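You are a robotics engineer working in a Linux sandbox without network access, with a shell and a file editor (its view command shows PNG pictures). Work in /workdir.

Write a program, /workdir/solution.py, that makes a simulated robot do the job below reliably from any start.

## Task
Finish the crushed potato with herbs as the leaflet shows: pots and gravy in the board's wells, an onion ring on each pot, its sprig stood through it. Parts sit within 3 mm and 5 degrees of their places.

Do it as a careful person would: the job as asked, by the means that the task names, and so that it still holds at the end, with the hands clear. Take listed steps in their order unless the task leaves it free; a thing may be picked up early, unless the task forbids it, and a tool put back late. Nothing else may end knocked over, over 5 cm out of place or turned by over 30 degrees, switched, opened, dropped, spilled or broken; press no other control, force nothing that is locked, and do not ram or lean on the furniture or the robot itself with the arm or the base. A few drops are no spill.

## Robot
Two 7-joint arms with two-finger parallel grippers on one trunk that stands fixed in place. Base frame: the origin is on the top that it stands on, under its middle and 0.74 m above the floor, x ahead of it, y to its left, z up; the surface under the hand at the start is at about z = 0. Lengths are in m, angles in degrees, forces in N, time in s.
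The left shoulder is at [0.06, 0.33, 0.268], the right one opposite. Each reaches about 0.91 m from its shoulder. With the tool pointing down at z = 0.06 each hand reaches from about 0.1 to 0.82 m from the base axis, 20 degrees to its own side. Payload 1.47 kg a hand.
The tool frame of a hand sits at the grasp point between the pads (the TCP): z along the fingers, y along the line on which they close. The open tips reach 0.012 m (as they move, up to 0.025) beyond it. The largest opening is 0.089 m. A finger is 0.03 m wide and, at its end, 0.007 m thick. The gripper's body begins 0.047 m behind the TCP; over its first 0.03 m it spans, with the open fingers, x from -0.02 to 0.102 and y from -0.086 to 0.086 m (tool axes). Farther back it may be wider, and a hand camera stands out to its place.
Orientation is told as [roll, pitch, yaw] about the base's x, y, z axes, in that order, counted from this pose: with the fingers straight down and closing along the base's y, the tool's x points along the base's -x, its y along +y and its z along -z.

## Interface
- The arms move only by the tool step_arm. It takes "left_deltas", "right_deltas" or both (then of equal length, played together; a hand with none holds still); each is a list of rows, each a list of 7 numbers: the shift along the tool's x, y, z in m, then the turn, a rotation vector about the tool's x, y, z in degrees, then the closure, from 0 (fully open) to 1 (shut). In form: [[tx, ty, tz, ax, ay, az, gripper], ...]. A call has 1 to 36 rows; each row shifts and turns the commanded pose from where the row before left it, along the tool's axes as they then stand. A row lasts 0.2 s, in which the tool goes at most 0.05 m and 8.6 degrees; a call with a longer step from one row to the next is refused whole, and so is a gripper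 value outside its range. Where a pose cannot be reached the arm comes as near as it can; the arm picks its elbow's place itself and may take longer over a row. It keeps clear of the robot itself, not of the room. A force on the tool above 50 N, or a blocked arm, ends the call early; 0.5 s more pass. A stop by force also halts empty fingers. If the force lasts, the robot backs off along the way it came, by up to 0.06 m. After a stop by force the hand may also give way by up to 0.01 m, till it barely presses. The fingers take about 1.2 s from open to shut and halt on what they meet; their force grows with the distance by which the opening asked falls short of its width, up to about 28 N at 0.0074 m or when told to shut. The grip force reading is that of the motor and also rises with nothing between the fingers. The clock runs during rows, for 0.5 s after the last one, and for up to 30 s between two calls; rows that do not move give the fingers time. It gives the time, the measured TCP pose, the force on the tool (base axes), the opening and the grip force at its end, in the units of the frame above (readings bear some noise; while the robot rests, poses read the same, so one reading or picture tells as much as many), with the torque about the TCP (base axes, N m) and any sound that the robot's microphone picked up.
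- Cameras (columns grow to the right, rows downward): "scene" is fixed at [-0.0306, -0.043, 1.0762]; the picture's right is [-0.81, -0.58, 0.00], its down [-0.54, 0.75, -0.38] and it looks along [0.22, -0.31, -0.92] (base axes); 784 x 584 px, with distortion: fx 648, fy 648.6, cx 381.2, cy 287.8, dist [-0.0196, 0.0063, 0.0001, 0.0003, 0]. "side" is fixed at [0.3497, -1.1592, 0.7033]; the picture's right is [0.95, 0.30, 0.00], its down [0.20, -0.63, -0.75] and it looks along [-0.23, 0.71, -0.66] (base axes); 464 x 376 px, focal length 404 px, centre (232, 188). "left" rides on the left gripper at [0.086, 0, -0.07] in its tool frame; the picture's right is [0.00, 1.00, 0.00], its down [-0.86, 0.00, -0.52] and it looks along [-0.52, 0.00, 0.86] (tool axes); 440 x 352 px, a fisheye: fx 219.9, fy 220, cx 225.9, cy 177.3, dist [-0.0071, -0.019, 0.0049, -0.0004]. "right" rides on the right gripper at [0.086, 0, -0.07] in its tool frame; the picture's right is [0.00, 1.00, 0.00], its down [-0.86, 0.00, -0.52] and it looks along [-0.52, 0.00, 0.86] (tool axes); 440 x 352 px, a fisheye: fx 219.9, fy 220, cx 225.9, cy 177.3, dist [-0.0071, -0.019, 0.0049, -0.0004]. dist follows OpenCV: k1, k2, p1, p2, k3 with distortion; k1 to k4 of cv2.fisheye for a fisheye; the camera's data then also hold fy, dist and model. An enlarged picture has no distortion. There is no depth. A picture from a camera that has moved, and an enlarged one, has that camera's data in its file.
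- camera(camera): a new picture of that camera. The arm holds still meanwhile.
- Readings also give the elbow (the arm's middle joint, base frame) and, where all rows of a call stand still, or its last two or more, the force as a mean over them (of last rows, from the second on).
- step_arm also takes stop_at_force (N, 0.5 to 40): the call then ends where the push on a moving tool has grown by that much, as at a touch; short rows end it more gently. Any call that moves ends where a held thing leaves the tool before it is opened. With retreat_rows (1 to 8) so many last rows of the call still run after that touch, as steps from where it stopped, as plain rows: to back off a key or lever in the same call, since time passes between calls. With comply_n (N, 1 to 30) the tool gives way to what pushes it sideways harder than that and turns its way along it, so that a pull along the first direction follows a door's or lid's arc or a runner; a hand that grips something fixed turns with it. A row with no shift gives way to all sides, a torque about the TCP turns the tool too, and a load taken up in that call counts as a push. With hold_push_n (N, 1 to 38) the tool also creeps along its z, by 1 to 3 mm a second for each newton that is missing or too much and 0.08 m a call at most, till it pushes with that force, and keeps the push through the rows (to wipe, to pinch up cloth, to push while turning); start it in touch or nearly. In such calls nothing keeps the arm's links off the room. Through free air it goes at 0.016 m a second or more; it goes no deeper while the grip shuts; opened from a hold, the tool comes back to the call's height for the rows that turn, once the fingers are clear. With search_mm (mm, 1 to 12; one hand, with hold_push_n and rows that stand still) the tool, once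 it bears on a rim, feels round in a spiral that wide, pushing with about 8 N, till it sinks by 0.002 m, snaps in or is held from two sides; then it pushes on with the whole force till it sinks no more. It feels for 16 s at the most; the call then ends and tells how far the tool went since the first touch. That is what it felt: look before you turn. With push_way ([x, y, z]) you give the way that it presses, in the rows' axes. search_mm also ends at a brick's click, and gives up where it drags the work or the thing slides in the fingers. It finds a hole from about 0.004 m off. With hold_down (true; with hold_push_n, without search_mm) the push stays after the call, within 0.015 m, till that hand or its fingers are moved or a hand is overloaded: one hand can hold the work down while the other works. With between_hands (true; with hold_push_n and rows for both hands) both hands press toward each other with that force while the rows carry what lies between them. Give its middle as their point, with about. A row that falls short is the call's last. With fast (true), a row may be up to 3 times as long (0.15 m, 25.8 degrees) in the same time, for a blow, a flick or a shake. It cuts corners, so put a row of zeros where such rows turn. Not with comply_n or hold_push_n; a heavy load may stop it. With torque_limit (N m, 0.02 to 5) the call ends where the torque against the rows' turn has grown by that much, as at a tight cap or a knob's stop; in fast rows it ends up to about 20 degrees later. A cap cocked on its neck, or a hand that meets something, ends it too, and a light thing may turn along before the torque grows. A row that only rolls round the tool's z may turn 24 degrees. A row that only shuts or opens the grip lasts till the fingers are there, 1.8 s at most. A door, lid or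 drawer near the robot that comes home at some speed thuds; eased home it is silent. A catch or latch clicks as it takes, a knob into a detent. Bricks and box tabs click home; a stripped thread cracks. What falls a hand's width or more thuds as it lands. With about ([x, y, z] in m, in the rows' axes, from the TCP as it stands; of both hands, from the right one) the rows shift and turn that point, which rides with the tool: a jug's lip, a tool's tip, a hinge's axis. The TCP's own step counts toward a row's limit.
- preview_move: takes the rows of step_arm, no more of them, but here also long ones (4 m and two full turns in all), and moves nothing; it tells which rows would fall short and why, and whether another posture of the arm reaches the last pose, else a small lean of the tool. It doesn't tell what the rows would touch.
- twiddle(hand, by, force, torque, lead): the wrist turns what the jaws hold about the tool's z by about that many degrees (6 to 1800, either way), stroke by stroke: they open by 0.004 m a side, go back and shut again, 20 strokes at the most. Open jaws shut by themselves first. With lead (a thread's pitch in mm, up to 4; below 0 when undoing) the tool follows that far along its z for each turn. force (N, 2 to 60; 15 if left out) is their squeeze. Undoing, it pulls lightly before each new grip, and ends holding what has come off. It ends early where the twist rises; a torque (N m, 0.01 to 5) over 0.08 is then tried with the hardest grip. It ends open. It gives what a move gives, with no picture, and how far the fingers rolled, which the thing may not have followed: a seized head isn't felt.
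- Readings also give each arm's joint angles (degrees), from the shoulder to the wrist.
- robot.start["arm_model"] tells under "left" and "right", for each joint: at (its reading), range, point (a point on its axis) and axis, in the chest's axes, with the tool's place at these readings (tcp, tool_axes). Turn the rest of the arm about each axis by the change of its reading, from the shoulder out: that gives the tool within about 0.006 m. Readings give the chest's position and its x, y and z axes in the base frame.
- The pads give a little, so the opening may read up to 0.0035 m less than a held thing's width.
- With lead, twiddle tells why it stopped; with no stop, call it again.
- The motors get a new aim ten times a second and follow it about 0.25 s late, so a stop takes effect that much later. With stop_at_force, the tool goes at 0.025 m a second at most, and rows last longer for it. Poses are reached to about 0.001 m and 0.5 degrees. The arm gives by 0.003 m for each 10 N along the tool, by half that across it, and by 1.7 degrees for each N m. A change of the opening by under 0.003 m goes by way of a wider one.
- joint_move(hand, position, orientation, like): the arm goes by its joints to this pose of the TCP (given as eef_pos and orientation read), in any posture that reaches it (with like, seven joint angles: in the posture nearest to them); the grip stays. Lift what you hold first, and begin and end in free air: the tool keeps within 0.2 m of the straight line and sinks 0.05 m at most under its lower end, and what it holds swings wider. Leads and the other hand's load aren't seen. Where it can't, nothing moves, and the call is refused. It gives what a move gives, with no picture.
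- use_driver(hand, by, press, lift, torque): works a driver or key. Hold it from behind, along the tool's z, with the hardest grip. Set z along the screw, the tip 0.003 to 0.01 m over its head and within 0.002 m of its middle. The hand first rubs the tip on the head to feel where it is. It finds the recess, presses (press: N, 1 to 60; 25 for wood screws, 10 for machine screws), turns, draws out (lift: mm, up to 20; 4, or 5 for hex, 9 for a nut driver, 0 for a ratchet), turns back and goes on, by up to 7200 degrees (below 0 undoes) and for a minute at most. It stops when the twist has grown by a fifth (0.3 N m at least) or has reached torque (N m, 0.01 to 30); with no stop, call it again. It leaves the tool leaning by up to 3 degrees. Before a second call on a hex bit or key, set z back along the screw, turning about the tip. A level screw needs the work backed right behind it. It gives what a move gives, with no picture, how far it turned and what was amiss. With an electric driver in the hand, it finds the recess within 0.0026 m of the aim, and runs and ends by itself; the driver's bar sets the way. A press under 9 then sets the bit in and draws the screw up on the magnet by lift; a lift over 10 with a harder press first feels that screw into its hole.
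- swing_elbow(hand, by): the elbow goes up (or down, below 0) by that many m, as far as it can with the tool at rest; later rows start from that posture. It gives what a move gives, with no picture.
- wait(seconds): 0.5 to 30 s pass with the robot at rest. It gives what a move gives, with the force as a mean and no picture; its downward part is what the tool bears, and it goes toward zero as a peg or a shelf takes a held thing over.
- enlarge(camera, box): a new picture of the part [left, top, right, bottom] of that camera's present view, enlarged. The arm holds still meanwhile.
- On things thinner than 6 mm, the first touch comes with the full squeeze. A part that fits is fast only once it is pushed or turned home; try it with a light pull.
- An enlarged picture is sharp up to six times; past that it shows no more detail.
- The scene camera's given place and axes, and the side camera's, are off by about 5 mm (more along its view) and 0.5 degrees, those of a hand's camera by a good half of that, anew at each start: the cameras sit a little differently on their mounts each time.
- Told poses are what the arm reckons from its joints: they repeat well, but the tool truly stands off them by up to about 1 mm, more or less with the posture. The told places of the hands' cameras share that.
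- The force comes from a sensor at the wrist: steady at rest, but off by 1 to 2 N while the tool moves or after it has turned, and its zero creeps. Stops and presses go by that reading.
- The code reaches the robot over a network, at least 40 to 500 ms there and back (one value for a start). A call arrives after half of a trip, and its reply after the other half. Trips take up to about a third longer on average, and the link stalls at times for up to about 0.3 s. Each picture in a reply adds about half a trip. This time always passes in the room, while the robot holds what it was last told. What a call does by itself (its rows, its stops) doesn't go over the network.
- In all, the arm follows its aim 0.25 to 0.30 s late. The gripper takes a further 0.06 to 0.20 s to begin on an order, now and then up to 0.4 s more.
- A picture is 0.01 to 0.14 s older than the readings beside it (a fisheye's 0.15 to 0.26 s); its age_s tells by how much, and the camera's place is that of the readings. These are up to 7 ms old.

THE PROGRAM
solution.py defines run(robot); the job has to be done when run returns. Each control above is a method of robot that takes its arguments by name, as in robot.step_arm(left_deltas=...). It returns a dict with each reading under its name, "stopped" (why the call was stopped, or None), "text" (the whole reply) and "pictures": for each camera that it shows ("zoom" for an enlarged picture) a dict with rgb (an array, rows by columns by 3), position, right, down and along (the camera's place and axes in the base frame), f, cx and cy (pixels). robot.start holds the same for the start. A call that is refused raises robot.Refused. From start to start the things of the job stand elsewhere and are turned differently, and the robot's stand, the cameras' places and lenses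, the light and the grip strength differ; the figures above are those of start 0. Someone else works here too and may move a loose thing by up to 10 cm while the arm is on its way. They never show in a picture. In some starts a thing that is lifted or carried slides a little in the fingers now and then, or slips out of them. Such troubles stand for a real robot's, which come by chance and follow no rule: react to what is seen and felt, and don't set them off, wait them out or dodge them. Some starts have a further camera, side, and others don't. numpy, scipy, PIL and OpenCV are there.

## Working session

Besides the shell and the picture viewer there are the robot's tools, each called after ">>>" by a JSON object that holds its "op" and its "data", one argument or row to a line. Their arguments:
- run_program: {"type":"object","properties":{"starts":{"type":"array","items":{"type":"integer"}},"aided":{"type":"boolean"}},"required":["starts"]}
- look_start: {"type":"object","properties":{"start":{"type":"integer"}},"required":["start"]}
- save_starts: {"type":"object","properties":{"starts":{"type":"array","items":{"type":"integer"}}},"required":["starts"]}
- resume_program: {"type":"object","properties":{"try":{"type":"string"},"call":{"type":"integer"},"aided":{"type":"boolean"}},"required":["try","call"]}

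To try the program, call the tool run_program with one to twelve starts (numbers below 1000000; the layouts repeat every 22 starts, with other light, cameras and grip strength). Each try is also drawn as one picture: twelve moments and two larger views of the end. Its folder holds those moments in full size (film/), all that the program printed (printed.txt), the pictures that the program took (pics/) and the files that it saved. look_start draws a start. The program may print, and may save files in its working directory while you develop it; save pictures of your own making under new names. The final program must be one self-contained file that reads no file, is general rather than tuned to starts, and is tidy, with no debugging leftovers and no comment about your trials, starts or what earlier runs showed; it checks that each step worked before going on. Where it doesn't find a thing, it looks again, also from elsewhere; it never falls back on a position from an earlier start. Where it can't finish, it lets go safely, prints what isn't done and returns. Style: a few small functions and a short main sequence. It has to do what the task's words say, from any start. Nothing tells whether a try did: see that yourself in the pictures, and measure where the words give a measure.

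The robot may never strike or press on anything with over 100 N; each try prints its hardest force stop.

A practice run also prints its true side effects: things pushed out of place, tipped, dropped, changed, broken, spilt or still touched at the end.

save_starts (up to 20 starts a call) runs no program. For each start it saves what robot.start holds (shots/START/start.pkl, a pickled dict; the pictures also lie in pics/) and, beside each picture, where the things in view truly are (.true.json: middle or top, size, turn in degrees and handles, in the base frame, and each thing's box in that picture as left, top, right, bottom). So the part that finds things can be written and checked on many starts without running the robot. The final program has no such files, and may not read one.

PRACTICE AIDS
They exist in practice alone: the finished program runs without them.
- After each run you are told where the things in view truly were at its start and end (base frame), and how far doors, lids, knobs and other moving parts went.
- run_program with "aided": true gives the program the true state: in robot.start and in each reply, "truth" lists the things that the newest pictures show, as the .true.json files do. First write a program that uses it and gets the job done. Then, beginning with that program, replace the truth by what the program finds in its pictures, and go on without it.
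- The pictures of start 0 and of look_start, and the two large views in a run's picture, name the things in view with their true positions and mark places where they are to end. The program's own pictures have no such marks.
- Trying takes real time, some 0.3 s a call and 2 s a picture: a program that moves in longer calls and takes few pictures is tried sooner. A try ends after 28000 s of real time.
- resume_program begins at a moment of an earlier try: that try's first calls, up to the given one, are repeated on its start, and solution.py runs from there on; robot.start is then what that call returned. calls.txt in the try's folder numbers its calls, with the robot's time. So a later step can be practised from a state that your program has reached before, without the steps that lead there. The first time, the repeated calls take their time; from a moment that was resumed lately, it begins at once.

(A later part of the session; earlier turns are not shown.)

>>> {"op": "run_program", "data": {
  "starts": [2,5],
  "aided": true
}}

```text
start 2: the program ran to its end; ended at 569 s after 385 calls; force stops 0; side effects: none; picture: runs/009_start2/film.png
truly, at the start (base frame, m): tasting board middle [0.262, 0.008, 0.015], turned -91.0 degrees; red potato pot middle [0.423, 0.064, 0.023], turned 79.0 degrees; onion ring middle [0.11, -0.22, 0.006], turned -119.0 degrees; parsley sprig middle [0.169, -0.405, 0.017], turned -13.0 degrees; black potato pot middle [0.336, 0.252, 0.023], turned -64.0 degrees; onion ring middle [0.298, -0.544, 0.006], turned 86.0 degrees; purple basil sprig middle [0.399, -0.156, 0.016], turned 134.0 degrees; blue potato pot middle [0.213, 0.301, 0.023], turned -70.0 degrees; onion ring middle [0.273, -0.352,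 0.012], turned 81.0 degrees; rosemary sprig middle [0.385, -0.309, 0.058], turned -90.0 degrees; gravy pourer middle [0.148, 0.084, 0.03], turned -14.0 degrees; leaflet middle [0.583, -0.028, 0.133], turned -94.0 degrees; herb stand middle [0.385, -0.366, 0.014], turned -90.0 degrees; garnish slate middle [0.267, -0.361, 0.003], turned -94.0 degrees
truly, at the end (base frame, m): tasting board middle [0.262, 0.008, 0.015], turned -91.0 degrees; red potato pot middle [0.264, 0.133, 0.041], turned 89.0 degrees; onion ring middle [0.263, 0.133, 0.069], turned 134.0 degrees; parsley sprig middle [0.263, 0.133, 0.079], turned 164.0 degrees; black potato pot middle [0.264, 0.043, 0.041], turned -106.0 degrees; onion ring middle [0.264, 0.044, 0.069], turned -152.0 degrees; purple basil sprig middle [0.267, 0.043, 0.081], turned -120.0 degrees; blue potato pot middle [0.213, 0.301, 0.023], turned -70.0 degrees; onion ring middle [0.36, 0.119, 0.006], turned 134.0 degrees; rosemary sprig middle [0.217, 0.299, 0.071], turned -121.0 degrees; gravy pourer middle [0.259, -0.132, 0.048], turned -91.0 degrees; post sleeve middle [0.402, 0.748, 0.101], turned -90.0 degrees; skewer middle [0.404, 0.793, 0.081], turned -90.0 degrees; skewer middle [0.404, 0.833, 0.081], turned -90.0 degrees; leaflet middle [0.583, -0.028, 0.133], turned -94.0 degrees; skewer middle [0.404, 0.873, 0.081], turned -90.0 degrees
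ing moved {'hand': 'right', 'position': array([0.213, 0.301, 0.183]), 'orientation': array([  0.,  10., -85.]), 'like': array([ 67.438,  30.416,  10.182,  86.184,  -2.294,  54.348, -18.   ])}
  setback 515.2 it found no way there; nothing moved {'centre': [0.44, -0.011, 0.176], 'tilt': 3}
  SOUND 516.7 thud
518.1 rosemary right 1.4 direct
  in hand [-0.  -0.1  2.3] 0 0.0227
  off [ 4. -2. -1.] 6

start 5: the program ran to its end; ended at 672 s after 382 calls; force stops 0; side effects: none; picture: runs/009_start5/film.png
truly, at the start (base frame, m): tasting board middle [0.226, -0.337, 0.015], turned 100.0 degrees; red potato pot middle [0.092, -0.075, 0.023], turned -26.0 degrees; onion ring middle [0.43, -0.562, 0.006], turned 93.0 degrees; parsley sprig middle [0.384, -0.475, 0.017], turned 62.0 degrees; black potato pot middle [0.511, -0.011, 0.023], turned -74.0 degrees; onion ring middle [0.378, -0.794, 0.006], turned -106.0 degrees; purple basil sprig middle [0.259, -0.654, 0.022], turned 179.0 degrees; blue potato pot middle [0.234, 0.012, 0.023], turned -161.0 degrees; onion ring middle [0.093, -0.541, 0.006], turned -101.0 degrees; rosemary sprig middle [0.357, -0.61, 0.058], turned -90.0 degrees; gravy pourer middle [0.382, -0.277, 0.03], turned -70.0 degrees; leaflet middle [0.584, -0.346, 0.133], turned -86.0 degrees; garnish slate middle [0.265, -0.678, 0.003], turned -97.0 degrees; herb stand middle [0.356, -0.667, 0.014], turned -90.0 degrees
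truly, at the end (base frame, m): tasting board middle [0.225, -0.337, 0.015], turned 100.0 degrees; red potato pot middle [0.247, -0.46, 0.041], turned -35.0 degrees; onion ring middle [0.247, -0.46, 0.069], turned 75.0 degrees; parsley sprig middle [0.467, -0.419, 0.027], turned 86.0 degrees; black potato pot middle [0.231, -0.372, 0.041], turned 179.0 degrees; onion ring middle [0.231, -0.372, 0.069], turned -64.0 degrees; purple basil sprig middle [0.184, -0.635, 0.016], turned -2.0 degrees; blue potato pot middle [0.241, -0.002, 0.023], turned -158.0 degrees; onion ring middle [0.24, -0.001, 0.051], turned -7.0 degrees; rosemary sprig middle [0.245, 0.0, 0.071], turned 35.0 degrees; gravy pourer middle [0.199, -0.199, 0.048], turned 100.0 degrees; post sleeve middle [0.402, 0.448, 0.101], turned -90.0 degrees; steel cross middle [0.274, 0.575, 0.009], turned -82.0 degrees
.9 it is not in the fingers {'centre': [0.184, -0.635, 0.016], 'tilt': 90}
572.6 basil right 2.8 direct
  setback 591.3 it is not in the fingers {'centre': [0.184, -0.635, 0.016], 'tilt': 90}
594.8 basil right 2.8 direct
  setback 613.4 it is not in the fingers {'centre': [0.184, -0.635, 0.016], 'tilt': 90}
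617.0 rosemary right 0.5 direct
  in hand [ 0.6 -0.6  0.9] 1 0.0228
  off [ 4.  1. -1.] 7
```

```bash
cd /workdir; for f in runs/009*/printed.txt; do echo $f; cut -c1-220 $f | sed 's/ *$//'; done
```

```text
runs/009_start2/printed.txt
29.5 red pot right 0.4 direct
  in hand [-0.1 -0.6  0.4] 0 0.056
  off [-0.2  0.   0.5] 0
60.0 black pot left 0.5 direct
  in hand [0.8 0.5 1.1] 0 0.0539
  off [1.4 0.  0.5] 0
104.1 blue pot right 0.7 direct
REFUSED joint_move it found no way there; nothing moved {'hand': 'right', 'position': array([0.213, 0.301, 0.113]), 'orientation': array([  0.,  10., -85.]), 'like': array([ 67.922,  35.089,   9.381,  90.671,  -2.82 ,  4
  setback 123.2 it found no way there; nothing moved {'centre': [0.213, 0.301, 0.023], 'tilt': 0}
125.7 blue pot right 0.7 direct
REFUSED joint_move it found no way there; nothing moved {'hand': 'right', 'position': array([0.213, 0.301, 0.113]), 'orientation': array([  0.,  10., -85.]), 'like': array([ 67.922,  35.089,   9.381,  90.671,  -2.82 ,  4
  setback 132.7 it found no way there; nothing moved {'centre': [0.213, 0.301, 0.023], 'tilt': 0}
135.1 blue pot right 0.7 direct
REFUSED joint_move it found no way there; nothing moved {'hand': 'right', 'position': array([0.213, 0.301, 0.113]), 'orientation': array([  0.,  10., -85.]), 'like': array([ 67.922,  35.089,   9.381,  90.671,  -2.82 ,  4
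  setback 141.8 it found no way there; nothing moved {'centre': [0.213, 0.301, 0.023], 'tilt': 0}
144.2 blue pot right 0.7 direct
REFUSED joint_move it found no way there; nothing moved {'hand': 'right', 'position': array([0.213, 0.301, 0.113]), 'orientation': array([  0.,  10., -85.]), 'like': array([ 67.922,  35.089,   9.381,  90.671,  -2.82 ,  4
  setback 150.9 it found no way there; nothing moved {'centre': [0.213, 0.301, 0.023], 'tilt': 0}
153.5 gravy right 0.7 direct
  in hand [ 0.8 -0.   0.5] 0 0.0444
  off [-0.6 -0.   0.5] 0
183.5 first ring left 2.6 direct
  in hand [ 1.1  0.  -1.1] 0 0.0347
  off [-1.  -0.  -0.5] 0
233.3 second ring right 0.9 direct
  in hand [0.5 0.5 0. ] 0 0.036
  off [-1.   0.  -0.5] 0
273.7 third ring right 1.9 direct
REFUSED joint_move it found no way there; nothing moved {'hand': 'right', 'position': array([0.213, 0.301, 0.143]), 'orientation': array([   0.,  -10., -145.]), 'like': array([72.019, 49.356,  3.891, 57.116,  3.464, 81.3
  setback 296.8 it found no way there; nothing moved {'centre': [0.263, 0.043, 0.069], 'tilt': 0}
  SOUND 298.4 thud
300.6 third ring right 1.1 direct
REFUSED joint_move it found no way there; nothing moved {'hand': 'right', 'position': array([0.213, 0.301, 0.141]), 'orientation': array([   0.,    0., -100.]), 'like': array([69.845, 40.557,  9.647, 73.989, -6.849, 66.0
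  setback 318.3 it found no way there; nothing moved {'centre': [0.263, 0.042, 0.139], 'tilt': 0}
321.1 third ring right 1.1 direct
REFUSED joint_move it found no way there; nothing moved {'hand': 'right', 'position': array([0.213, 0.301, 0.141]), 'orientation': array([   0.,    0., -100.]), 'like': array([69.845, 40.557,  9.647, 73.989, -6.849, 66.0
  setback 338.1 it found no way there; nothing moved {'centre': [0.264, 0.042, 0.139], 'tilt': 0}
340.9 third ring right 1.1 direct
REFUSED joint_move it found no way there; nothing moved {'hand': 'right', 'position': array([0.213, 0.301, 0.141]), 'orientation': array([   0.,    0., -100.]), 'like': array([69.845, 40.557,  9.647, 73.989, -6.849, 66.0
  setback 357.7 it found no way there; nothing moved {'centre': [0.264, 0.045, 0.14], 'tilt': 0}
360.6 parsley right 1.5 direct
  in hand [-0.7  0.7 -0.2] 0 0.0347
  off [-1.   0.  -0.5] 0
413.1 basil left 1.7 direct
  posture differs [ 26.   1.  30. 135.  -1.  44.  -3.] [  6.   2.  50. 135.  -2.  44.  -2.]
  in hand [-1.4 -0.2 -0.2] 0 0.0329
  off [ 3.   0.  -0.5] 4
480.7 rosemary right 0.6 direct
REFUSED joint_move it found no way there; nothing moved {'hand': 'right', 'position': array([0.213, 0.301, 0.183]), 'orientation': array([  0.,  10., -85.]), 'like': array([ 67.438,  30.416,  10.182,  86.184,  -2.294,  5
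  setback 515.2 it found no way there; nothing moved {'centre': [0.44, -0.011, 0.176], 'tilt': 3}
  SOUND 516.7 thud
518.1 rosemary right 1.4 direct
  in hand [-0.  -0.1  2.3] 0 0.0227
  off [ 4. -2. -1.] 6

runs/009_start5/printed.txt
32.5 red pot right 1.7 direct
  in hand [-0.4  0.2  1.1] 1 0.054
  off [-0.7  0.1  0.5] 0
75.9 black pot left 0.9 direct
  setback 93.9 moved {'centre': [0.581, 0.02, 0.023], 'tilt': 0}
97.0 black pot left 0.9 direct
REFUSED joint_move it found no way there; nothing moved {'hand': 'left', 'position': array([ 0.232, -0.372,  0.13 ]), 'orientation': array([-0., 10., 70.]), 'like': array([ 71.669,  52.266,   5.414,  57.704,   1.679,  61
  setback 121.5 it found no way there; nothing moved {'centre': [0.419, -0.161, 0.122], 'tilt': 4}
  SOUND 124.1 thud
125.6 black pot left 0.9 direct
REFUSED joint_move it found no way there; nothing moved {'hand': 'left', 'position': array([ 0.232, -0.372,  0.13 ]), 'orientation': array([-0., 10., 70.]), 'like': array([ 71.669,  52.266,   5.414,  57.704,   1.679,  61
  setback 149.0 it found no way there; nothing moved {'centre': [0.321, -0.211, 0.129], 'tilt': 2}
  SOUND 151.1 thud
152.7 black pot right 1.2 direct
  posture differs [-42.  -0.   4. 106.   1.  72.  -8.] [-20.  -1. -19. 106.   1.  72.  -8.]
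  in hand [ 0.1 -0.4 -0.9] 0 0.0559
  off [-1.1 -0.5  0.5] 0
199.6 blue pot left 0.6 direct
REFUSED joint_move it found no way there; nothing moved {'hand': 'left', 'position': array([ 0.215, -0.283,  0.128]), 'orientation': array([  0.,   0., 100.]), 'like': array([67.82 , 37.489, 10.837, 81.427, -7.461, 61.78
  setback 226.2 it found no way there; nothing moved {'centre': [0.233, 0.013, 0.092], 'tilt': 0}
230.0 blue pot left 0.6 direct
REFUSED joint_move it found no way there; nothing moved {'hand': 'left', 'position': array([ 0.215, -0.283,  0.128]), 'orientation': array([  0.,   0., 100.]), 'like': array([67.82 , 37.489, 10.837, 81.427, -7.461, 61.78
  setback 249.8 it found no way there; nothing moved {'centre': [0.24, -0.003, 0.092], 'tilt': 0}
253.5 blue pot left 0.6 direct
REFUSED joint_move it found no way there; nothing moved {'hand': 'left', 'position': array([ 0.215, -0.283,  0.128]), 'orientation': array([  0.,   0., 100.]), 'like': array([67.82 , 37.489, 10.837, 81.427, -7.461, 61.78
  setback 273.5 it found no way there; nothing moved {'centre': [0.241, -0.002, 0.093], 'tilt': 0}
277.2 blue pot left 0.6 direct
REFUSED joint_move it found no way there; nothing moved {'hand': 'left', 'position': array([ 0.215, -0.283,  0.128]), 'orientation': array([  0.,   0., 100.]), 'like': array([67.82 , 37.489, 10.837, 81.427, -7.461, 61.78
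  setback 298.0 it found no way there; nothing moved {'centre': [0.241, -0.002, 0.092], 'tilt': 0}
301.3 gravy right 1.5 direct
  in hand [0.4 0.7 1.3] 0 0.0439
  off [-1.7  0.1  0.5] 0
346.7 first ring right 1.2 direct
  in hand [ 0.4  0.1 -1. ] 0 0.0364
  off [-0.  -0.  -0.5] 0
383.1 second ring right 2.0 direct
  in hand [-0.1 -0.3 -0.7] 0 0.036
  off [-0.   0.  -0.5] 0
421.6 third ring right 2.0 direct
  in hand [ 1.1  0.9 -0.7] 0 0.0355
  off [-1.   2.  -0.5] 0
461.9 parsley right 3.8 direct
REFUSED joint_move it found no way there; nothing moved {'hand': 'right', 'position': array([ 0.457, -0.495,  0.148]), 'orientation': array([-36.325,  30.367,  72.715]), 'like': array([-13.853,   6.656,  20.96 , 149.108,
  setback 486.0 it found no way there; nothing moved {'centre': [0.45, -0.407, 0.114], 'tilt': 58}
  setback 489.5 no way to take hold of it {'centre': [0.467, -0.419, 0.027], 'tilt': 120}
  setback 489.5 no way to take hold of it {'centre': [0.467, -0.419, 0.027], 'tilt': 120}
  setback 489.5 no way to take hold of it {'centre': [0.467, -0.419, 0.027], 'tilt': 120}
489.5 basil right 2.3 direct
REFUSED joint_move it found no way there; nothing moved {'hand': 'right', 'position': array([ 0.458, -0.544,  0.204]), 'orientation': array([-33.852,  28.578, 109.384]), 'like': array([-34.305, -16.772,  12.895, 151.722,
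  setback 545.0 it found no way there; nothing moved {'centre': [0.246, -0.635, 0.141], 'tilt': 90}
  SOUND 547.2 thud
548.7 basil right 2.8 direct
  setback 568.9 it is not in the fingers {'centre': [0.184, -0.635, 0.016], 'tilt': 90}
572.6 basil right 2.8 direct
  setback 591.3 it is not in the fingers {'centre': [0.184, -0.635, 0.016], 'tilt': 90}
594.8 basil right 2.8 direct
  setback 613.4 it is not in the fingers {'centre': [0.184, -0.635, 0.016], 'tilt': 90}
617.0 rosemary right 0.5 direct
  in hand [ 0.6 -0.6  0.9] 1 0.0228
  off [ 4.  1. -1.] 7
```

```bash
cd /workdir && ls && ls runs && wc -l src/*.py && cat src/a_geom.py src/b_kin.py src/c_things.py
```

```text
common.py
dev_aided.py
devtruth.py
exp.py
kin0.py
lib0.py
offline.py
pics
runs
shots
solution.py
src
start0
t.py
v
003_start0
003_start3
004_start0
005_start0
006_start0
007_start0
008_start0
009_start2
009_start5
   97 src/a_geom.py
   81 src/b_kin.py
   60 src/c_things.py
   26 src/d_view.py
   68 src/f_arm.py
  213 src/g_plan.py
   98 src/h_job.py
  643 total
"""Plate the potato tasting board: pots, gravy, onion rings, then the sprigs.

Lengths are in metres, angles in degrees, poses are 4 x 4 matrices in the base frame.
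"""
from dataclasses import dataclass

import cv2
import numpy as np
from scipy.optimize import least_squares
from scipy.sparse.csgraph import shortest_path
from scipy.spatial.distance import cdist
from scipy.spatial.transform import Rotation

norm = np.linalg.norm
X, Y, Z = np.eye(3)


class Setback(Exception):
    """A step did not work out; the robot has to look again."""


# ---------------------------------------------------------------- geometry

def turn(axis, degrees):
    """Rotation about axis 0, 1 or 2; a stack of them for an array of angles."""
    a, i, j = np.radians(degrees), (axis + 1) % 3, (axis + 2) % 3
    T = np.tile(np.eye(4), np.shape(a) + (1, 1))
    T[..., i, i] = T[..., j, j] = np.cos(a)
    T[..., j, i], T[..., i, j] = np.sin(a), -np.sin(a)
    return T


def shift(vector):
    T = np.eye(4)
    T[:3, 3] = vector
    return T


def twist(rotvec):
    T = np.eye(4)
    T[:3, :3] = Rotation.from_rotvec(rotvec, degrees=True).as_matrix()
    return T


def between(a, b):
    """Pose b as seen from pose a."""
    return np.linalg.inv(a) @ b


def apply(T, points):
    """Move points by a pose; a fourth column (a ball's radius) is kept."""
    points = np.array(points, float)
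    points[..., :3] = points[..., :3] @ T[:3, :3].T + T[:3, 3]
    return points


def unit(v):
    return v / (norm(v, axis=-1, keepdims=True) + 1e-12)


def wrap(degrees):
    return (degrees + 180) % 360 - 180


def bearing(v):
    return np.degrees(np.arctan2(v[..., 1], v[..., 0]))


def lean(T):
    return np.degrees(np.arccos(np.clip(T[2, 2], -1, 1)))


def pointed(T, axis):
    """The pose turned the shortest way so that its z lies along the axis."""
    pivot = np.cross(T[:3, 2], axis)
    angle = np.degrees(np.arctan2(norm(pivot), T[:3, 2] @ axis))
    return T @ twist(T[:3, :3].T @ unit(pivot) * angle)


def lattice(*axes):
    return np.stack(np.meshgrid(*axes, indexing="ij"), -1).reshape(-1, len(axes)).astype(float)


def circle(radius, z, n=72):
    a = np.linspace(-np.pi, np.pi, n, endpoint=False)
    return np.stack([radius * np.cos(a), radius * np.sin(a), z + 0 * a], 1)


def balls(points, radius):
    return np.c_[points, np.full(len(points), radius)]


def gap(a, b):
    """Smallest distance between two sets of balls."""
    return ((cdist(a[:, :3], b[:, :3]) - b[:, 3]).min(1) - a[:, 3]).min()


# ---------------------------------------------------------------- the robot's build

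UPPER_ARM, FOREARM, WRIST = np.array([[.0525, 0, .293], [-.0775, 0, .3425], [-.076, 0, .2468]])
LOWEST = np.array([-175, -116, -175, -3, -175, -95, -175])
HIGHEST = np.array([175, 118, 175, 181, 175, 178, 175])
PARKED = np.array([-90., -10, 0, 110, 0, 80, 0])
OPEN = .089
MOUNT = shift([.0863, 0, -.0704]) @ turn(1, -31.14) @ turn(2, 90)
WALL_X = .73
TRUNK = np.r_[balls(lattice([0], [0], [.02, .06]), .05),
              balls(lattice([-.03, 0, .03, .055], [-.012, .012], [.105]), .024),
              balls(lattice([-.07], [0], np.arange(0, 1, .04)), .04),
              balls(lattice([.06], [-.33, .33], np.arange(0, .2, .03)), .052),
              balls(lattice([.06], [-.33, .33], [-.025]), .072)]


def attitude(heading, tilt):
    """Fingers down, the camera's side toward the heading, then tipped so that the camera rises."""
    return turn(2, heading) @ turn(1, -tilt) @ turn(0, 180)


def fingertip(opening):
    """How far the tips reach beyond the TCP at this opening."""
    return np.interp(opening, [0, .02, .036, .058, .075, OPEN], [.0245, .025, .0245, .0217, .0175, .012])


def hand_balls(opening):
    y, tip = opening / 2 + .004, fingertip(opening)
    return np.r_[balls(lattice([-.011, 0, .011], [-y, y], tip - np.array([.004, .016, .028])), .004),
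                 balls(lattice([0], [-y - .006, y + .006], [tip - .045]), .016),
                 balls(lattice([0], [-y - .017, y + .017], [tip - .07]), .021),
                 balls(lattice([0], [-.035, 0, .035], [-.09]), .03),
                 balls(lattice([0], [-.012, .012], [-.12, -.15]), .042),
                 balls(lattice([-.04], [-.012, .012], [-.102, -.125]), .02),
                 balls(np.linspace(MOUNT[:3, 3] - .006 * Z, [.04, 0, -.125], 4), [.024, .012, .012, .012])]


def shoulder(side):
    return np.array([.06, .33 * side, .268])


def forward(side, joints):
    """The tool's pose and balls round the links. side is 1 for left, -1 for right."""
    q = joints * np.resize([-side, 1], 7)
    upper = shift(shoulder(side)) @ turn(2, q[0]) @ turn(1, q[1]) @ turn(2, q[2])
    fore = upper @ shift(UPPER_ARM) @ turn(1, q[3])
    wrist = fore @ shift(FOREARM) @ turn(2, q[4]) @ turn(1, q[5])
    links = np.r_[apply(upper, [[0, 0, 0, .085], [0, 0, .1, .08], [0, 0, .2, .06]]),
                  apply(fore, [[0, 0, 0, .09], [-.06, 0, .06, .075], [-.0775, 0, .13, .055],
                               [-.0775, 0, .2, .05], [-.0775, 0, .27, .065], [-.0775, 0, .3425, .075]]),
                  apply(wrist, [[-.076, 0, z, .045] for z in (-.01, .03, .07)])]
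    return wrist @ shift(WRIST) @ turn(2, q[6] + 180), links


def postures(side, tool):
    """Joint angles that give this tool pose, solved for a fan of last-joint angles."""
    q7, branch = lattice(np.arange(-135, 136, 3), [1, -1]).T
    wrist = tool @ turn(2, 180 - q7) @ shift(-WRIST)
    d = np.einsum("nji,nj->ni", wrist[:, :3, :3], wrist[:, :3, 3] - shoulder(side))
    a, b = norm(UPPER_ARM), norm(FOREARM)
    with np.errstate(invalid="ignore"):
        q4 = np.degrees(np.arccos(UPPER_ARM @ FOREARM / (a * b))
                        + np.arccos(((d * d).sum(1) - a * a - b * b) / (2 * a * b)))
        v = turn(1, -q4)[:, :3, :3] @ UPPER_ARM + FOREARM
        q6 = wrap(np.degrees(branch * np.arccos(v[:, 2] / norm(d[:, ::2], axis=1))) - bearing(d[:, ::-2]))
    q5 = wrap(bearing(v) - bearing(np.einsum("nij,nj->ni", turn(1, q6)[:, :3, :3], d)))
    R = wrist @ turn(1, -q6) @ turn(2, -q5) @ turn(1, -q4)
    s = -np.sign(R[:, 2, :1])
    q1, q3 = bearing(s * R[:, :2, 2]), bearing(s * R[:, 2, :2] * [-1, 1])
    q2 = s[:, 0] * np.degrees(np.arccos(np.clip(R[:, 2, 2], -1, 1)))
    q = np.stack([q1, q2, q3, q4, q5, q6, q7], 1) * np.resize([-side, 1], 7)
    return q[((q > LOWEST + 4) & (q < HIGHEST - 4)).all(1)]


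def strain(q):
    """How awkward postures are: twisted, near a joint's end or stretched out."""
    room = np.minimum(q - LOWEST, HIGHEST - q)
    return (((q[..., ::2] / [150, 60, 110, 130]) ** 2).sum(-1)
            + (np.maximum(0, 1.5 - room / 12) ** 2).sum(-1) + np.maximum(0, 3 - q[..., 3] / 22) ** 2)


# ---------------------------------------------------------------- the things of the job

@dataclass(eq=False)
class Kind:
    """A sort of thing. Its origin is the middle of its foot, its z points up when it stands."""
    body: np.ndarray          # balls that fill it
    edges: np.ndarray = None  # its outline, see curve()
    width: float = 0          # between the pads
    hold: float = 0           # height at which it is held
    below: float = 0          # how far the fingers may reach under that point
    keyed: bool = False       # its turn about z matters


def curve(points, radius=0, side=0):
    """Edge points with their tangent, the radius of the tube round them and its side that shows."""
    n = len(points)
    return np.c_[points, unit(np.gradient(points, axis=0)), np.full(n, radius), np.full(n, side)]


def slab(length, width, height):
    r = min(height / 2, .008)
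    x, y = (np.linspace(r - s / 2, s / 2 - r, int(s / .012)) for s in (length, width))
    return balls(lattice(x, y, [height - r]), r)


def drum(radius, heights, r):
    return balls(np.vstack([circle(radius - r, z, 10) for z in heights]), r)


def sprig(length, stalk, width):
    r = width / 2
    return Kind(np.r_[balls(lattice([0], [0], np.arange(.003, stalk, .006)), .003),
                      balls(lattice([0], [0], np.linspace(stalk + .012, length - .012, 4)), r)],
                None, width, stalk + .017, .012)


WELLS = (-.125, -.035, .055, .14)
BOARD = Kind(slab(.36, .12, .03), keyed=True)
STAND = Kind(slab(.17, .05, .028))
SLATE = Kind(slab(.2, .075, .006))
LEAFLET = Kind(apply(turn(0, 60), balls(lattice(np.linspace(-.21, .21, 18), np.linspace(0, .3, 13), [-.01]), .02)))
POT = Kind(drum(.028, [.01, .023, .036], .009), None, .055, .031, .013)
POURER = Kind(drum(.023, [.01, .03, .05], .009), None, .044, .031, .013, keyed=True)
RING = Kind(drum(.018, [.006], .006), None, .036, .006, .0048)
PARSLEY, BASIL, ROSEMARY = SPRIGS = sprig(.082, .048, .034), sprig(.086, .048, .033), sprig(.103, .06, .023)

# The leaflet's steps: the part, its kind, what it goes on, and its place there.
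STEPS = [("red pot", POT, "board", [WELLS[0], 0, .018]),
         ("black pot", POT, "board", [WELLS[1], 0, .018]),
         ("blue pot", POT, "board", [WELLS[2], 0, .018]),
         ("gravy", POURER, "board", [WELLS[3], 0, .018]),
         ("first ring", RING, "red pot", [0, 0, .045]),
         ("second ring", RING, "black pot", [0, 0, .045]),
         ("third ring", RING, "blue pot", [0, 0, .045]),
         ("parsley", PARSLEY, "red pot", [0, 0, .02]),
         ("basil", BASIL, "black pot", [0, 0, .02]),
         ("rosemary", ROSEMARY, "blue pot", [0, 0, .02])]
KINDS = {"board": BOARD, "stand": STAND, "slate": SLATE, "leaflet": LEAFLET, **{s[0]: s[1] for s in STEPS}}
```

```bash
cd /workdir && cat src/d_view.py src/f_arm.py src/g_plan.py
```

```text
# ---------------------------------------------------------------- pictures

class View:
    """A picture, the camera's pose, and balls for whatever may stand in the line of sight."""

    def __init__(self, picture, pose):
        self.picture, self.pose, self.eye, self.screen = picture, pose, pose[:3, 3], TRUNK

    def project(self, points):
        p, d = self.picture, (points - self.eye) @ self.pose[:3, :3]
        if p.get("model") == "fisheye":
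            angle = np.minimum(np.arctan2(norm(d[..., :2], axis=-1, keepdims=True), d[..., 2:]), 1.6)
            flat = unit(d[..., :2]) * angle * np.polyval([*p["dist"][::-1], 1], angle ** 2)
        else:
            flat = d[..., :2] / np.maximum(d[..., 2:], 1e-3)
        return flat * [p["f"], p.get("fy", p["f"])] + [p["cx"], p["cy"]]


def hidden(eye, points, screen):
    """Which points have one of the balls between them and the eye."""
    to_ball = screen[:, :3] - eye
    along = unit(points - eye) @ to_ball.T
    miss = (to_ball ** 2).sum(1) - along ** 2
    return ((miss < screen[:, 3] ** 2) & (along > .04) & (along < norm(points - eye, axis=1)[:, None] - .004)).any(1)


# ---------------------------------------------------------------- one arm

class Arm:
    def __init__(self, robot, hand):
        self.robot, self.hand, self.side = robot, hand, 1 if hand == "left" else -1
        self.closure, self.load, self.mount = 0., None, MOUNT
        self.read(robot.start)
        self.offset = (self.tool @ MOUNT)[:3, 3] - robot.camera(camera=hand)["pictures"][hand]["position"]

    def read(self, reply):
        """Keep the readings of a reply and tell why the call stopped, if it did."""
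        roll, pitch, yaw = reply[self.hand + "_orientation"]
        self.tool = shift(reply[self.hand + "_eef_pos"]) @ turn(2, yaw) @ turn(1, pitch) @ turn(0, roll) @ turn(1, 180)
        self.joints = np.array(reply[self.hand + "_joint angles"])
        self.opening = reply[self.hand + "_grip_width"]
        return reply["stopped"]

    def play(self, rows, **options):
        for i in range(0, len(rows), 36):
            deltas = [[*map(float, row), self.closure] for row in rows[i:i + 36]]
            stopped = self.read(self.robot.step_arm(**{self.hand + "_deltas": deltas}, **options))
            if stopped:
                return stopped

    def glide(self, goal, touch=None):
        """Go in a straight line; with touch (N), slowly and only until something is met."""
        step = between(self.tool, goal)
        spin = Rotation.from_matrix(step[:3, :3]).as_rotvec(degrees=True)
        n = int(max(norm(step[:3, 3]) / (.003 if touch else .02), norm(spin) / 5)) + 1
        rows = [np.r_[step[:3, 3] @ twist(spin * i / n)[:3, :3], spin] / n for i in range(n)]
        return self.play(rows, **({"stop_at_force": touch} if touch else {}))

    def rise(self, height):
        self.glide(shift(height * Z) @ self.tool)

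    def grip(self, opening):
        self.closure = float(1 - opening / OPEN)
        self.play(np.zeros((2, 6)))

    def swing(self, joints):
        goal = forward(self.side, joints)[0]
        angles = Rotation.from_matrix((goal @ turn(1, 180))[:3, :3]).as_euler("xyz", degrees=True)
        stopped = self.read(self.robot.joint_move(hand=self.hand, position=goal[:3, 3].tolist(),
                                                  orientation=angles.tolist(), like=joints.tolist()))
        if stopped:
            raise Setback(stopped)

    def shape(self, joints=None, opening=None):
        """The tool's pose and balls round the fingers, the hand, its load and the links, in this order."""
        tool, links = forward(self.side, self.joints if joints is None else joints)
        hand = hand_balls(self.opening if opening is None else opening)
        return tool, np.r_[apply(tool, hand if self.load is None else np.r_[hand, self.load]), links]

    def view(self, points=None):
        """A picture from the hand's camera, enlarged round the points if any are given."""
        picture = self.robot.start["pictures"][self.hand]
        if points is None:
            picture = self.robot.camera(camera=self.hand)["pictures"][self.hand]
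        else:
            size = np.array(picture["rgb"].shape[1::-1])
            pixels = View(picture, self.tool @ self.mount).project(points)
            corners = np.clip(pixels.min(0) - 18, 0, size - 30), np.clip(pixels.max(0) + 18, 30, size)
            picture = self.robot.enlarge(camera=self.hand, box=np.ravel(corners).astype(int).tolist())["pictures"]["zoom"]
        told = shift(picture["position"] + self.offset)
        told[:3, :3] = np.c_[picture["right"], picture["down"], picture["along"]]
        return View(picture, told @ between(MOUNT, self.mount))


# ---------------------------------------------------------------- planning

HOVER = .07
FINGER_BALLS, LINK_BALLS = 18, 12


class Cell:
    """The two arms, and the pose of every thing as last seen."""

    def __init__(self, robot):
        self.robot, self.arms, self.poses = robot, [Arm(robot, "left"), Arm(robot, "right")], {}

    def other(self, arm):
        return self.arms[arm is self.arms[0]]

    def bodies(self, *but):
        return np.vstack([TRUNK] + [apply(T, KINDS[n].body) for n, T in self.poses.items() if n not in but])

    def obstacles(self, arm, *but, parked=False):
        return np.r_[self.bodies(*but), self.other(arm).shape(PARKED if parked else None)[1]]


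def clearance(shape, obstacles):
    """Room between an arm's balls and the obstacles, the table, the wall and its own upper arm."""
    hand, upper, fore = np.split(shape, [-LINK_BALLS, 3 - LINK_BALLS])
    moving = np.r_[hand, fore]
    return min(gap(moving, obstacles), gap(hand, upper) + .03,
               (moving[:, 2] - moving[:, 3]).min(), WALL_X - (moving[:, 0] + moving[:, 3]).max())


def reach(arm, tool, opening, obstacles, room=.005):
    """The cost and joint angles of the easiest posture that is clear at this tool pose."""
    q = postures(arm.side, tool)
    for joints in q[np.argsort(strain(q))[:2]]:
        fingers, rest = np.split(arm.shape(joints, opening)[1], [FINGER_BALLS])
        near, far = gap(fingers, obstacles), clearance(rest, obstacles)
        if near > room - .004 and far > room and (fingers[:, 2] - fingers[:, 3]).min() > 0:
            return strain(joints) + 300 * max(0, .006 - near) + 2500 * max(0, .03 - far) ** 2, joints
    return np.inf, None


def reach_down(arm, tool, opening, obstacles):
    """The cost of coming straight down to this tool pose, and the posture from which to begin."""
    cost, low = reach(arm, tool, opening, obstacles)
    q = postures(arm.side, shift(HOVER * Z) @ tool) if cost < np.inf else []
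    if not len(q):
        return np.inf, None
    extra = (norm(q - low, axis=1) / 70) ** 2 + strain(q) / 4
    high = q[extra.argmin()]
    return cost + extra.min() if clearance(arm.shape(high, opening)[1], obstacles) > .004 else np.inf, high


def route(arm, goal, obstacles, level):
    """Postures that lead clear of everything to the goal; with level, without tipping the load."""
    (first, a), (last, b) = arm.shape(), arm.shape(goal)
    room = [min(.03, clearance(s, obstacles) - .003) for s in (a, b)]
    nodes = [arm.joints, goal]

    def cost(i, j):
        span = abs(nodes[i] - nodes[j]).max()
        for q in np.linspace(nodes[i], nodes[j], int(span / 3) + 2):
            tool, shape = arm.shape(q)
            need = min(.03, *(r + abs(q - end).max() / 1500 for r, end in zip(room, nodes)))
            if clearance(shape, obstacles) < need or level and tool[2, :3] @ first[2, :3] < np.cos(np.radians(level)):
                return 0
        return 25 + span + 400 * max(arm.shape(nodes[k])[0][2, 3] for k in (i, j))

    if cost(0, 1):
        return [goal]
    for lift in (0, .05, .12, .24):
        for share, pull in lattice([0, .5, 1], [0, .6]):
            q = (1 - share) * nodes[0] + share * goal
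            tool = arm.shape(q)[0]
            out = (tool[:3, 3] - shoulder(arm.side)) * [1, 1, 0]
            tool[2, 3] = (1 - share) * first[2, 3] + share * last[2, 3] + lift
            options = postures(arm.side, shift(pull * (.32 * unit(out) - out)) @ tool)
            if len(options) and (lift or pull or share == .5):
                nodes.append(options[norm(options - q, axis=1).argmin()])
        costs = np.array([[cost(i, j) if i < j else 0 for j in range(len(nodes))] for i in range(len(nodes))])
        total, came_from = shortest_path(costs, directed=False, indices=1, return_predecessors=True)
        if total[0] < np.inf:
            path = [came_from[0]]
            while path[-1] != 1:
                path.append(came_from[path[-1]])
            return [nodes[i] for i in path]
    raise Setback(f"no clear way for the {arm.hand} arm")


def travel(cell, arm, goal, *but, level=None):
    if abs(goal - arm.joints).max() < 3:
        return
    for stop in route(arm, goal, cell.obstacles(arm, *but), level):
        legs = int(abs(stop - arm.joints)[:6].max() / 70) + 1
        for joints in np.linspace(arm.joints, stop, legs + 1)[1:]:
            arm.swing(joints)


def park(cell, arm):
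    if norm(arm.tool[:3, 3] - arm.shape(PARKED)[0][:3, 3]) > .02:
        travel(cell, arm, PARKED)


def grasps(kind, pose):
    """Tool poses in the part's frame that hold it as it lies, each with a penalty."""
    lying = lean(pose) > 35
    rolls = bearing(pose[2]) + np.array([0, 180]) if lying else np.arange(0, 360, 15)
    for roll, tilt in lattice(rolls, np.arange(-90, 91, 7.5) if lying else [0, -10, 10, -20, 20, -30, 30, -45]):
        grasp = shift(kind.hold * Z) @ attitude(roll, tilt)
        up = (pose @ grasp)[2]
        pitch = np.arctan2(up[0], -up[2])
        if abs(pitch) > np.radians(25 if kind is RING else 62):
            continue
        low_side = -1 if pitch > 0 else 1
        inward = -low_side * .015 * max(0, 1 - abs(pitch) / .6)
        corner = np.array([.015 * low_side, 0, fingertip(kind.width)])
        contact = corner + apply(turn(1, -np.degrees(pitch)), [inward, 0, -kind.below])
        penalty = ((abs(tilt) - 45) / 35) ** 2 if lying else (tilt / (12 if kind is RING else 30)) ** 2
        yield tilt, penalty, grasp @ shift(-contact)


@dataclass
class Move:
    """How to bring a part to a pose: the arm, its grasp, and the postures above both ends."""
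    cost: float = np.inf
    arm: Arm = None
    grasp: np.ndarray = None
    pick: np.ndarray = None
    place: np.ndarray = None
    goal: np.ndarray = None


def plan(cell, name, pose, goal, base=None):
    """The cheapest way for one arm to take the part from the pose to the goal."""
    kind, best = KINDS[name], Move()
    opening = kind.width + .022
    free = not kind.keyed and lean(goal) < 35
    for arm in cell.arms:
        obstacles = cell.obstacles(arm, name, base if kind is RING else None, parked=True)
        known = {}
        for tilt, penalty, grasp in sorted(grasps(kind, pose), key=lambda g: g[1]):
            if penalty >= best.cost:
                break
            cost, pick = reach_down(arm, pose @ grasp, opening, obstacles)
            if cost + penalty >= best.cost:
                continue
            if not free or tilt not in known:
                known[tilt] = min((reach_down(arm, goal @ spin @ grasp, opening, obstacles)
                                   for spin in turn(2, np.arange(0, 360 if free else 1, 15))), key=lambda r: r[0])
            if cost + penalty + known[tilt][0] < best.cost:
                best = Move(cost + penalty + known[tilt][0], arm, grasp, pick, known[tilt][1], goal)
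    return best


def stopover(cell, name, goal, base):
    """A move to a free spot on the table from which the goal is easy to reach, and the cost of both."""
    kind, pose, bodies = KINDS[name], cell.poses[name], cell.bodies(name)
    board = cell.poses["board"]
    spots = lattice(np.arange(.14, .5, .03), board[1, 3] + np.arange(-.42, .43, .03), [.03])
    spots = spots[apply(np.linalg.inv(cell.poses["leaflet"]), spots)[:, 1] < 0]
    room = (cdist(spots, bodies[:, :3]) - bodies[:, 3]).min(1)
    rests = [turn(2, bearing(goal[:, 0]))]
    if kind in SPRIGS:
        rests = shift(kind.width / 2 * Z) @ turn(2, np.arange(0, 360, 60)) @ turn(1, 90) @ shift(-kind.hold * Z)
    best, least = Move(), np.inf
    for _ in range(5):
        spot = spots[np.argmax(np.minimum(room, .1) - .08 * norm(spots - pose[:3, 3], axis=1) - (room < .05))]
        room[norm(spots - spot, axis=1) < .15] = -1
        for rest in shift(spot * [1, 1, 0]) @ np.array(rests):
            if gap(apply(rest, kind.body), bodies) > .02:
                onward = plan(cell, name, rest, goal, base).cost
                if kind in SPRIGS:
                    rest = rest @ turn(2, bearing(rest[2]) - bearing(pose[2]))
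                move = plan(cell, name, pose, rest) if onward < least else Move()
                if move.cost + onward < least:
                    best, least = move, move.cost + onward
    return best, least


def choose_move(cell, name, goal, base):
    direct = plan(cell, name, cell.poses[name], goal, base)
    detour, cost = stopover(cell, name, goal, base) if direct.cost > 4 else (None, np.inf)
    if min(direct.cost, cost) == np.inf:
        raise Setback("no way to take hold of it")
    return detour if cost + 1 < direct.cost else direct


def viewpoint(cell, arm, point, dislike, but):
    """A clear posture from which the camera sees the point; dislike rates the direction to the camera."""
    aims = [(0, -.12, .19), (0, -.12, .27), (-.7, -.15, .23), (.7, -.15, .23), (0, -.5, .23),
            (-.7, -.15, .34), (.7, -.15, .34), (0, -.5, .34)]
    options = []
    for heading, tilt in lattice(np.arange(0, 360, 20), [-40, -20, 0, 20, 45]):
        for right, down, distance in aims:
            lens = attitude(heading, tilt) @ MOUNT
            sight = lens[:3, :3] @ unit(np.array([right, down, 1]))
            tool = shift(point - distance * sight - lens[:3, 3]) @ attitude(heading, tilt)
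            options.append((dislike(-sight) + 12 * distance, tool))
    obstacles, screen = cell.obstacles(arm), cell.obstacles(arm, *but)
    least, best = np.inf, None
    for penalty, tool in sorted(options, key=lambda o: o[0]):
        if penalty > least:
            break
        cost, joints = reach(arm, tool, arm.opening, obstacles, room=.025)
        if cost < np.inf:
            cost += penalty + abs(joints - arm.joints)[:6].max() / 100
            cost += 10 * hidden((tool @ MOUNT)[:3, 3], point + circle(.012, 0, 8), screen).mean()
            if cost < least:
                least, best = cost, joints
    if best is None:
        raise Setback("no place to look from")
    return best
```

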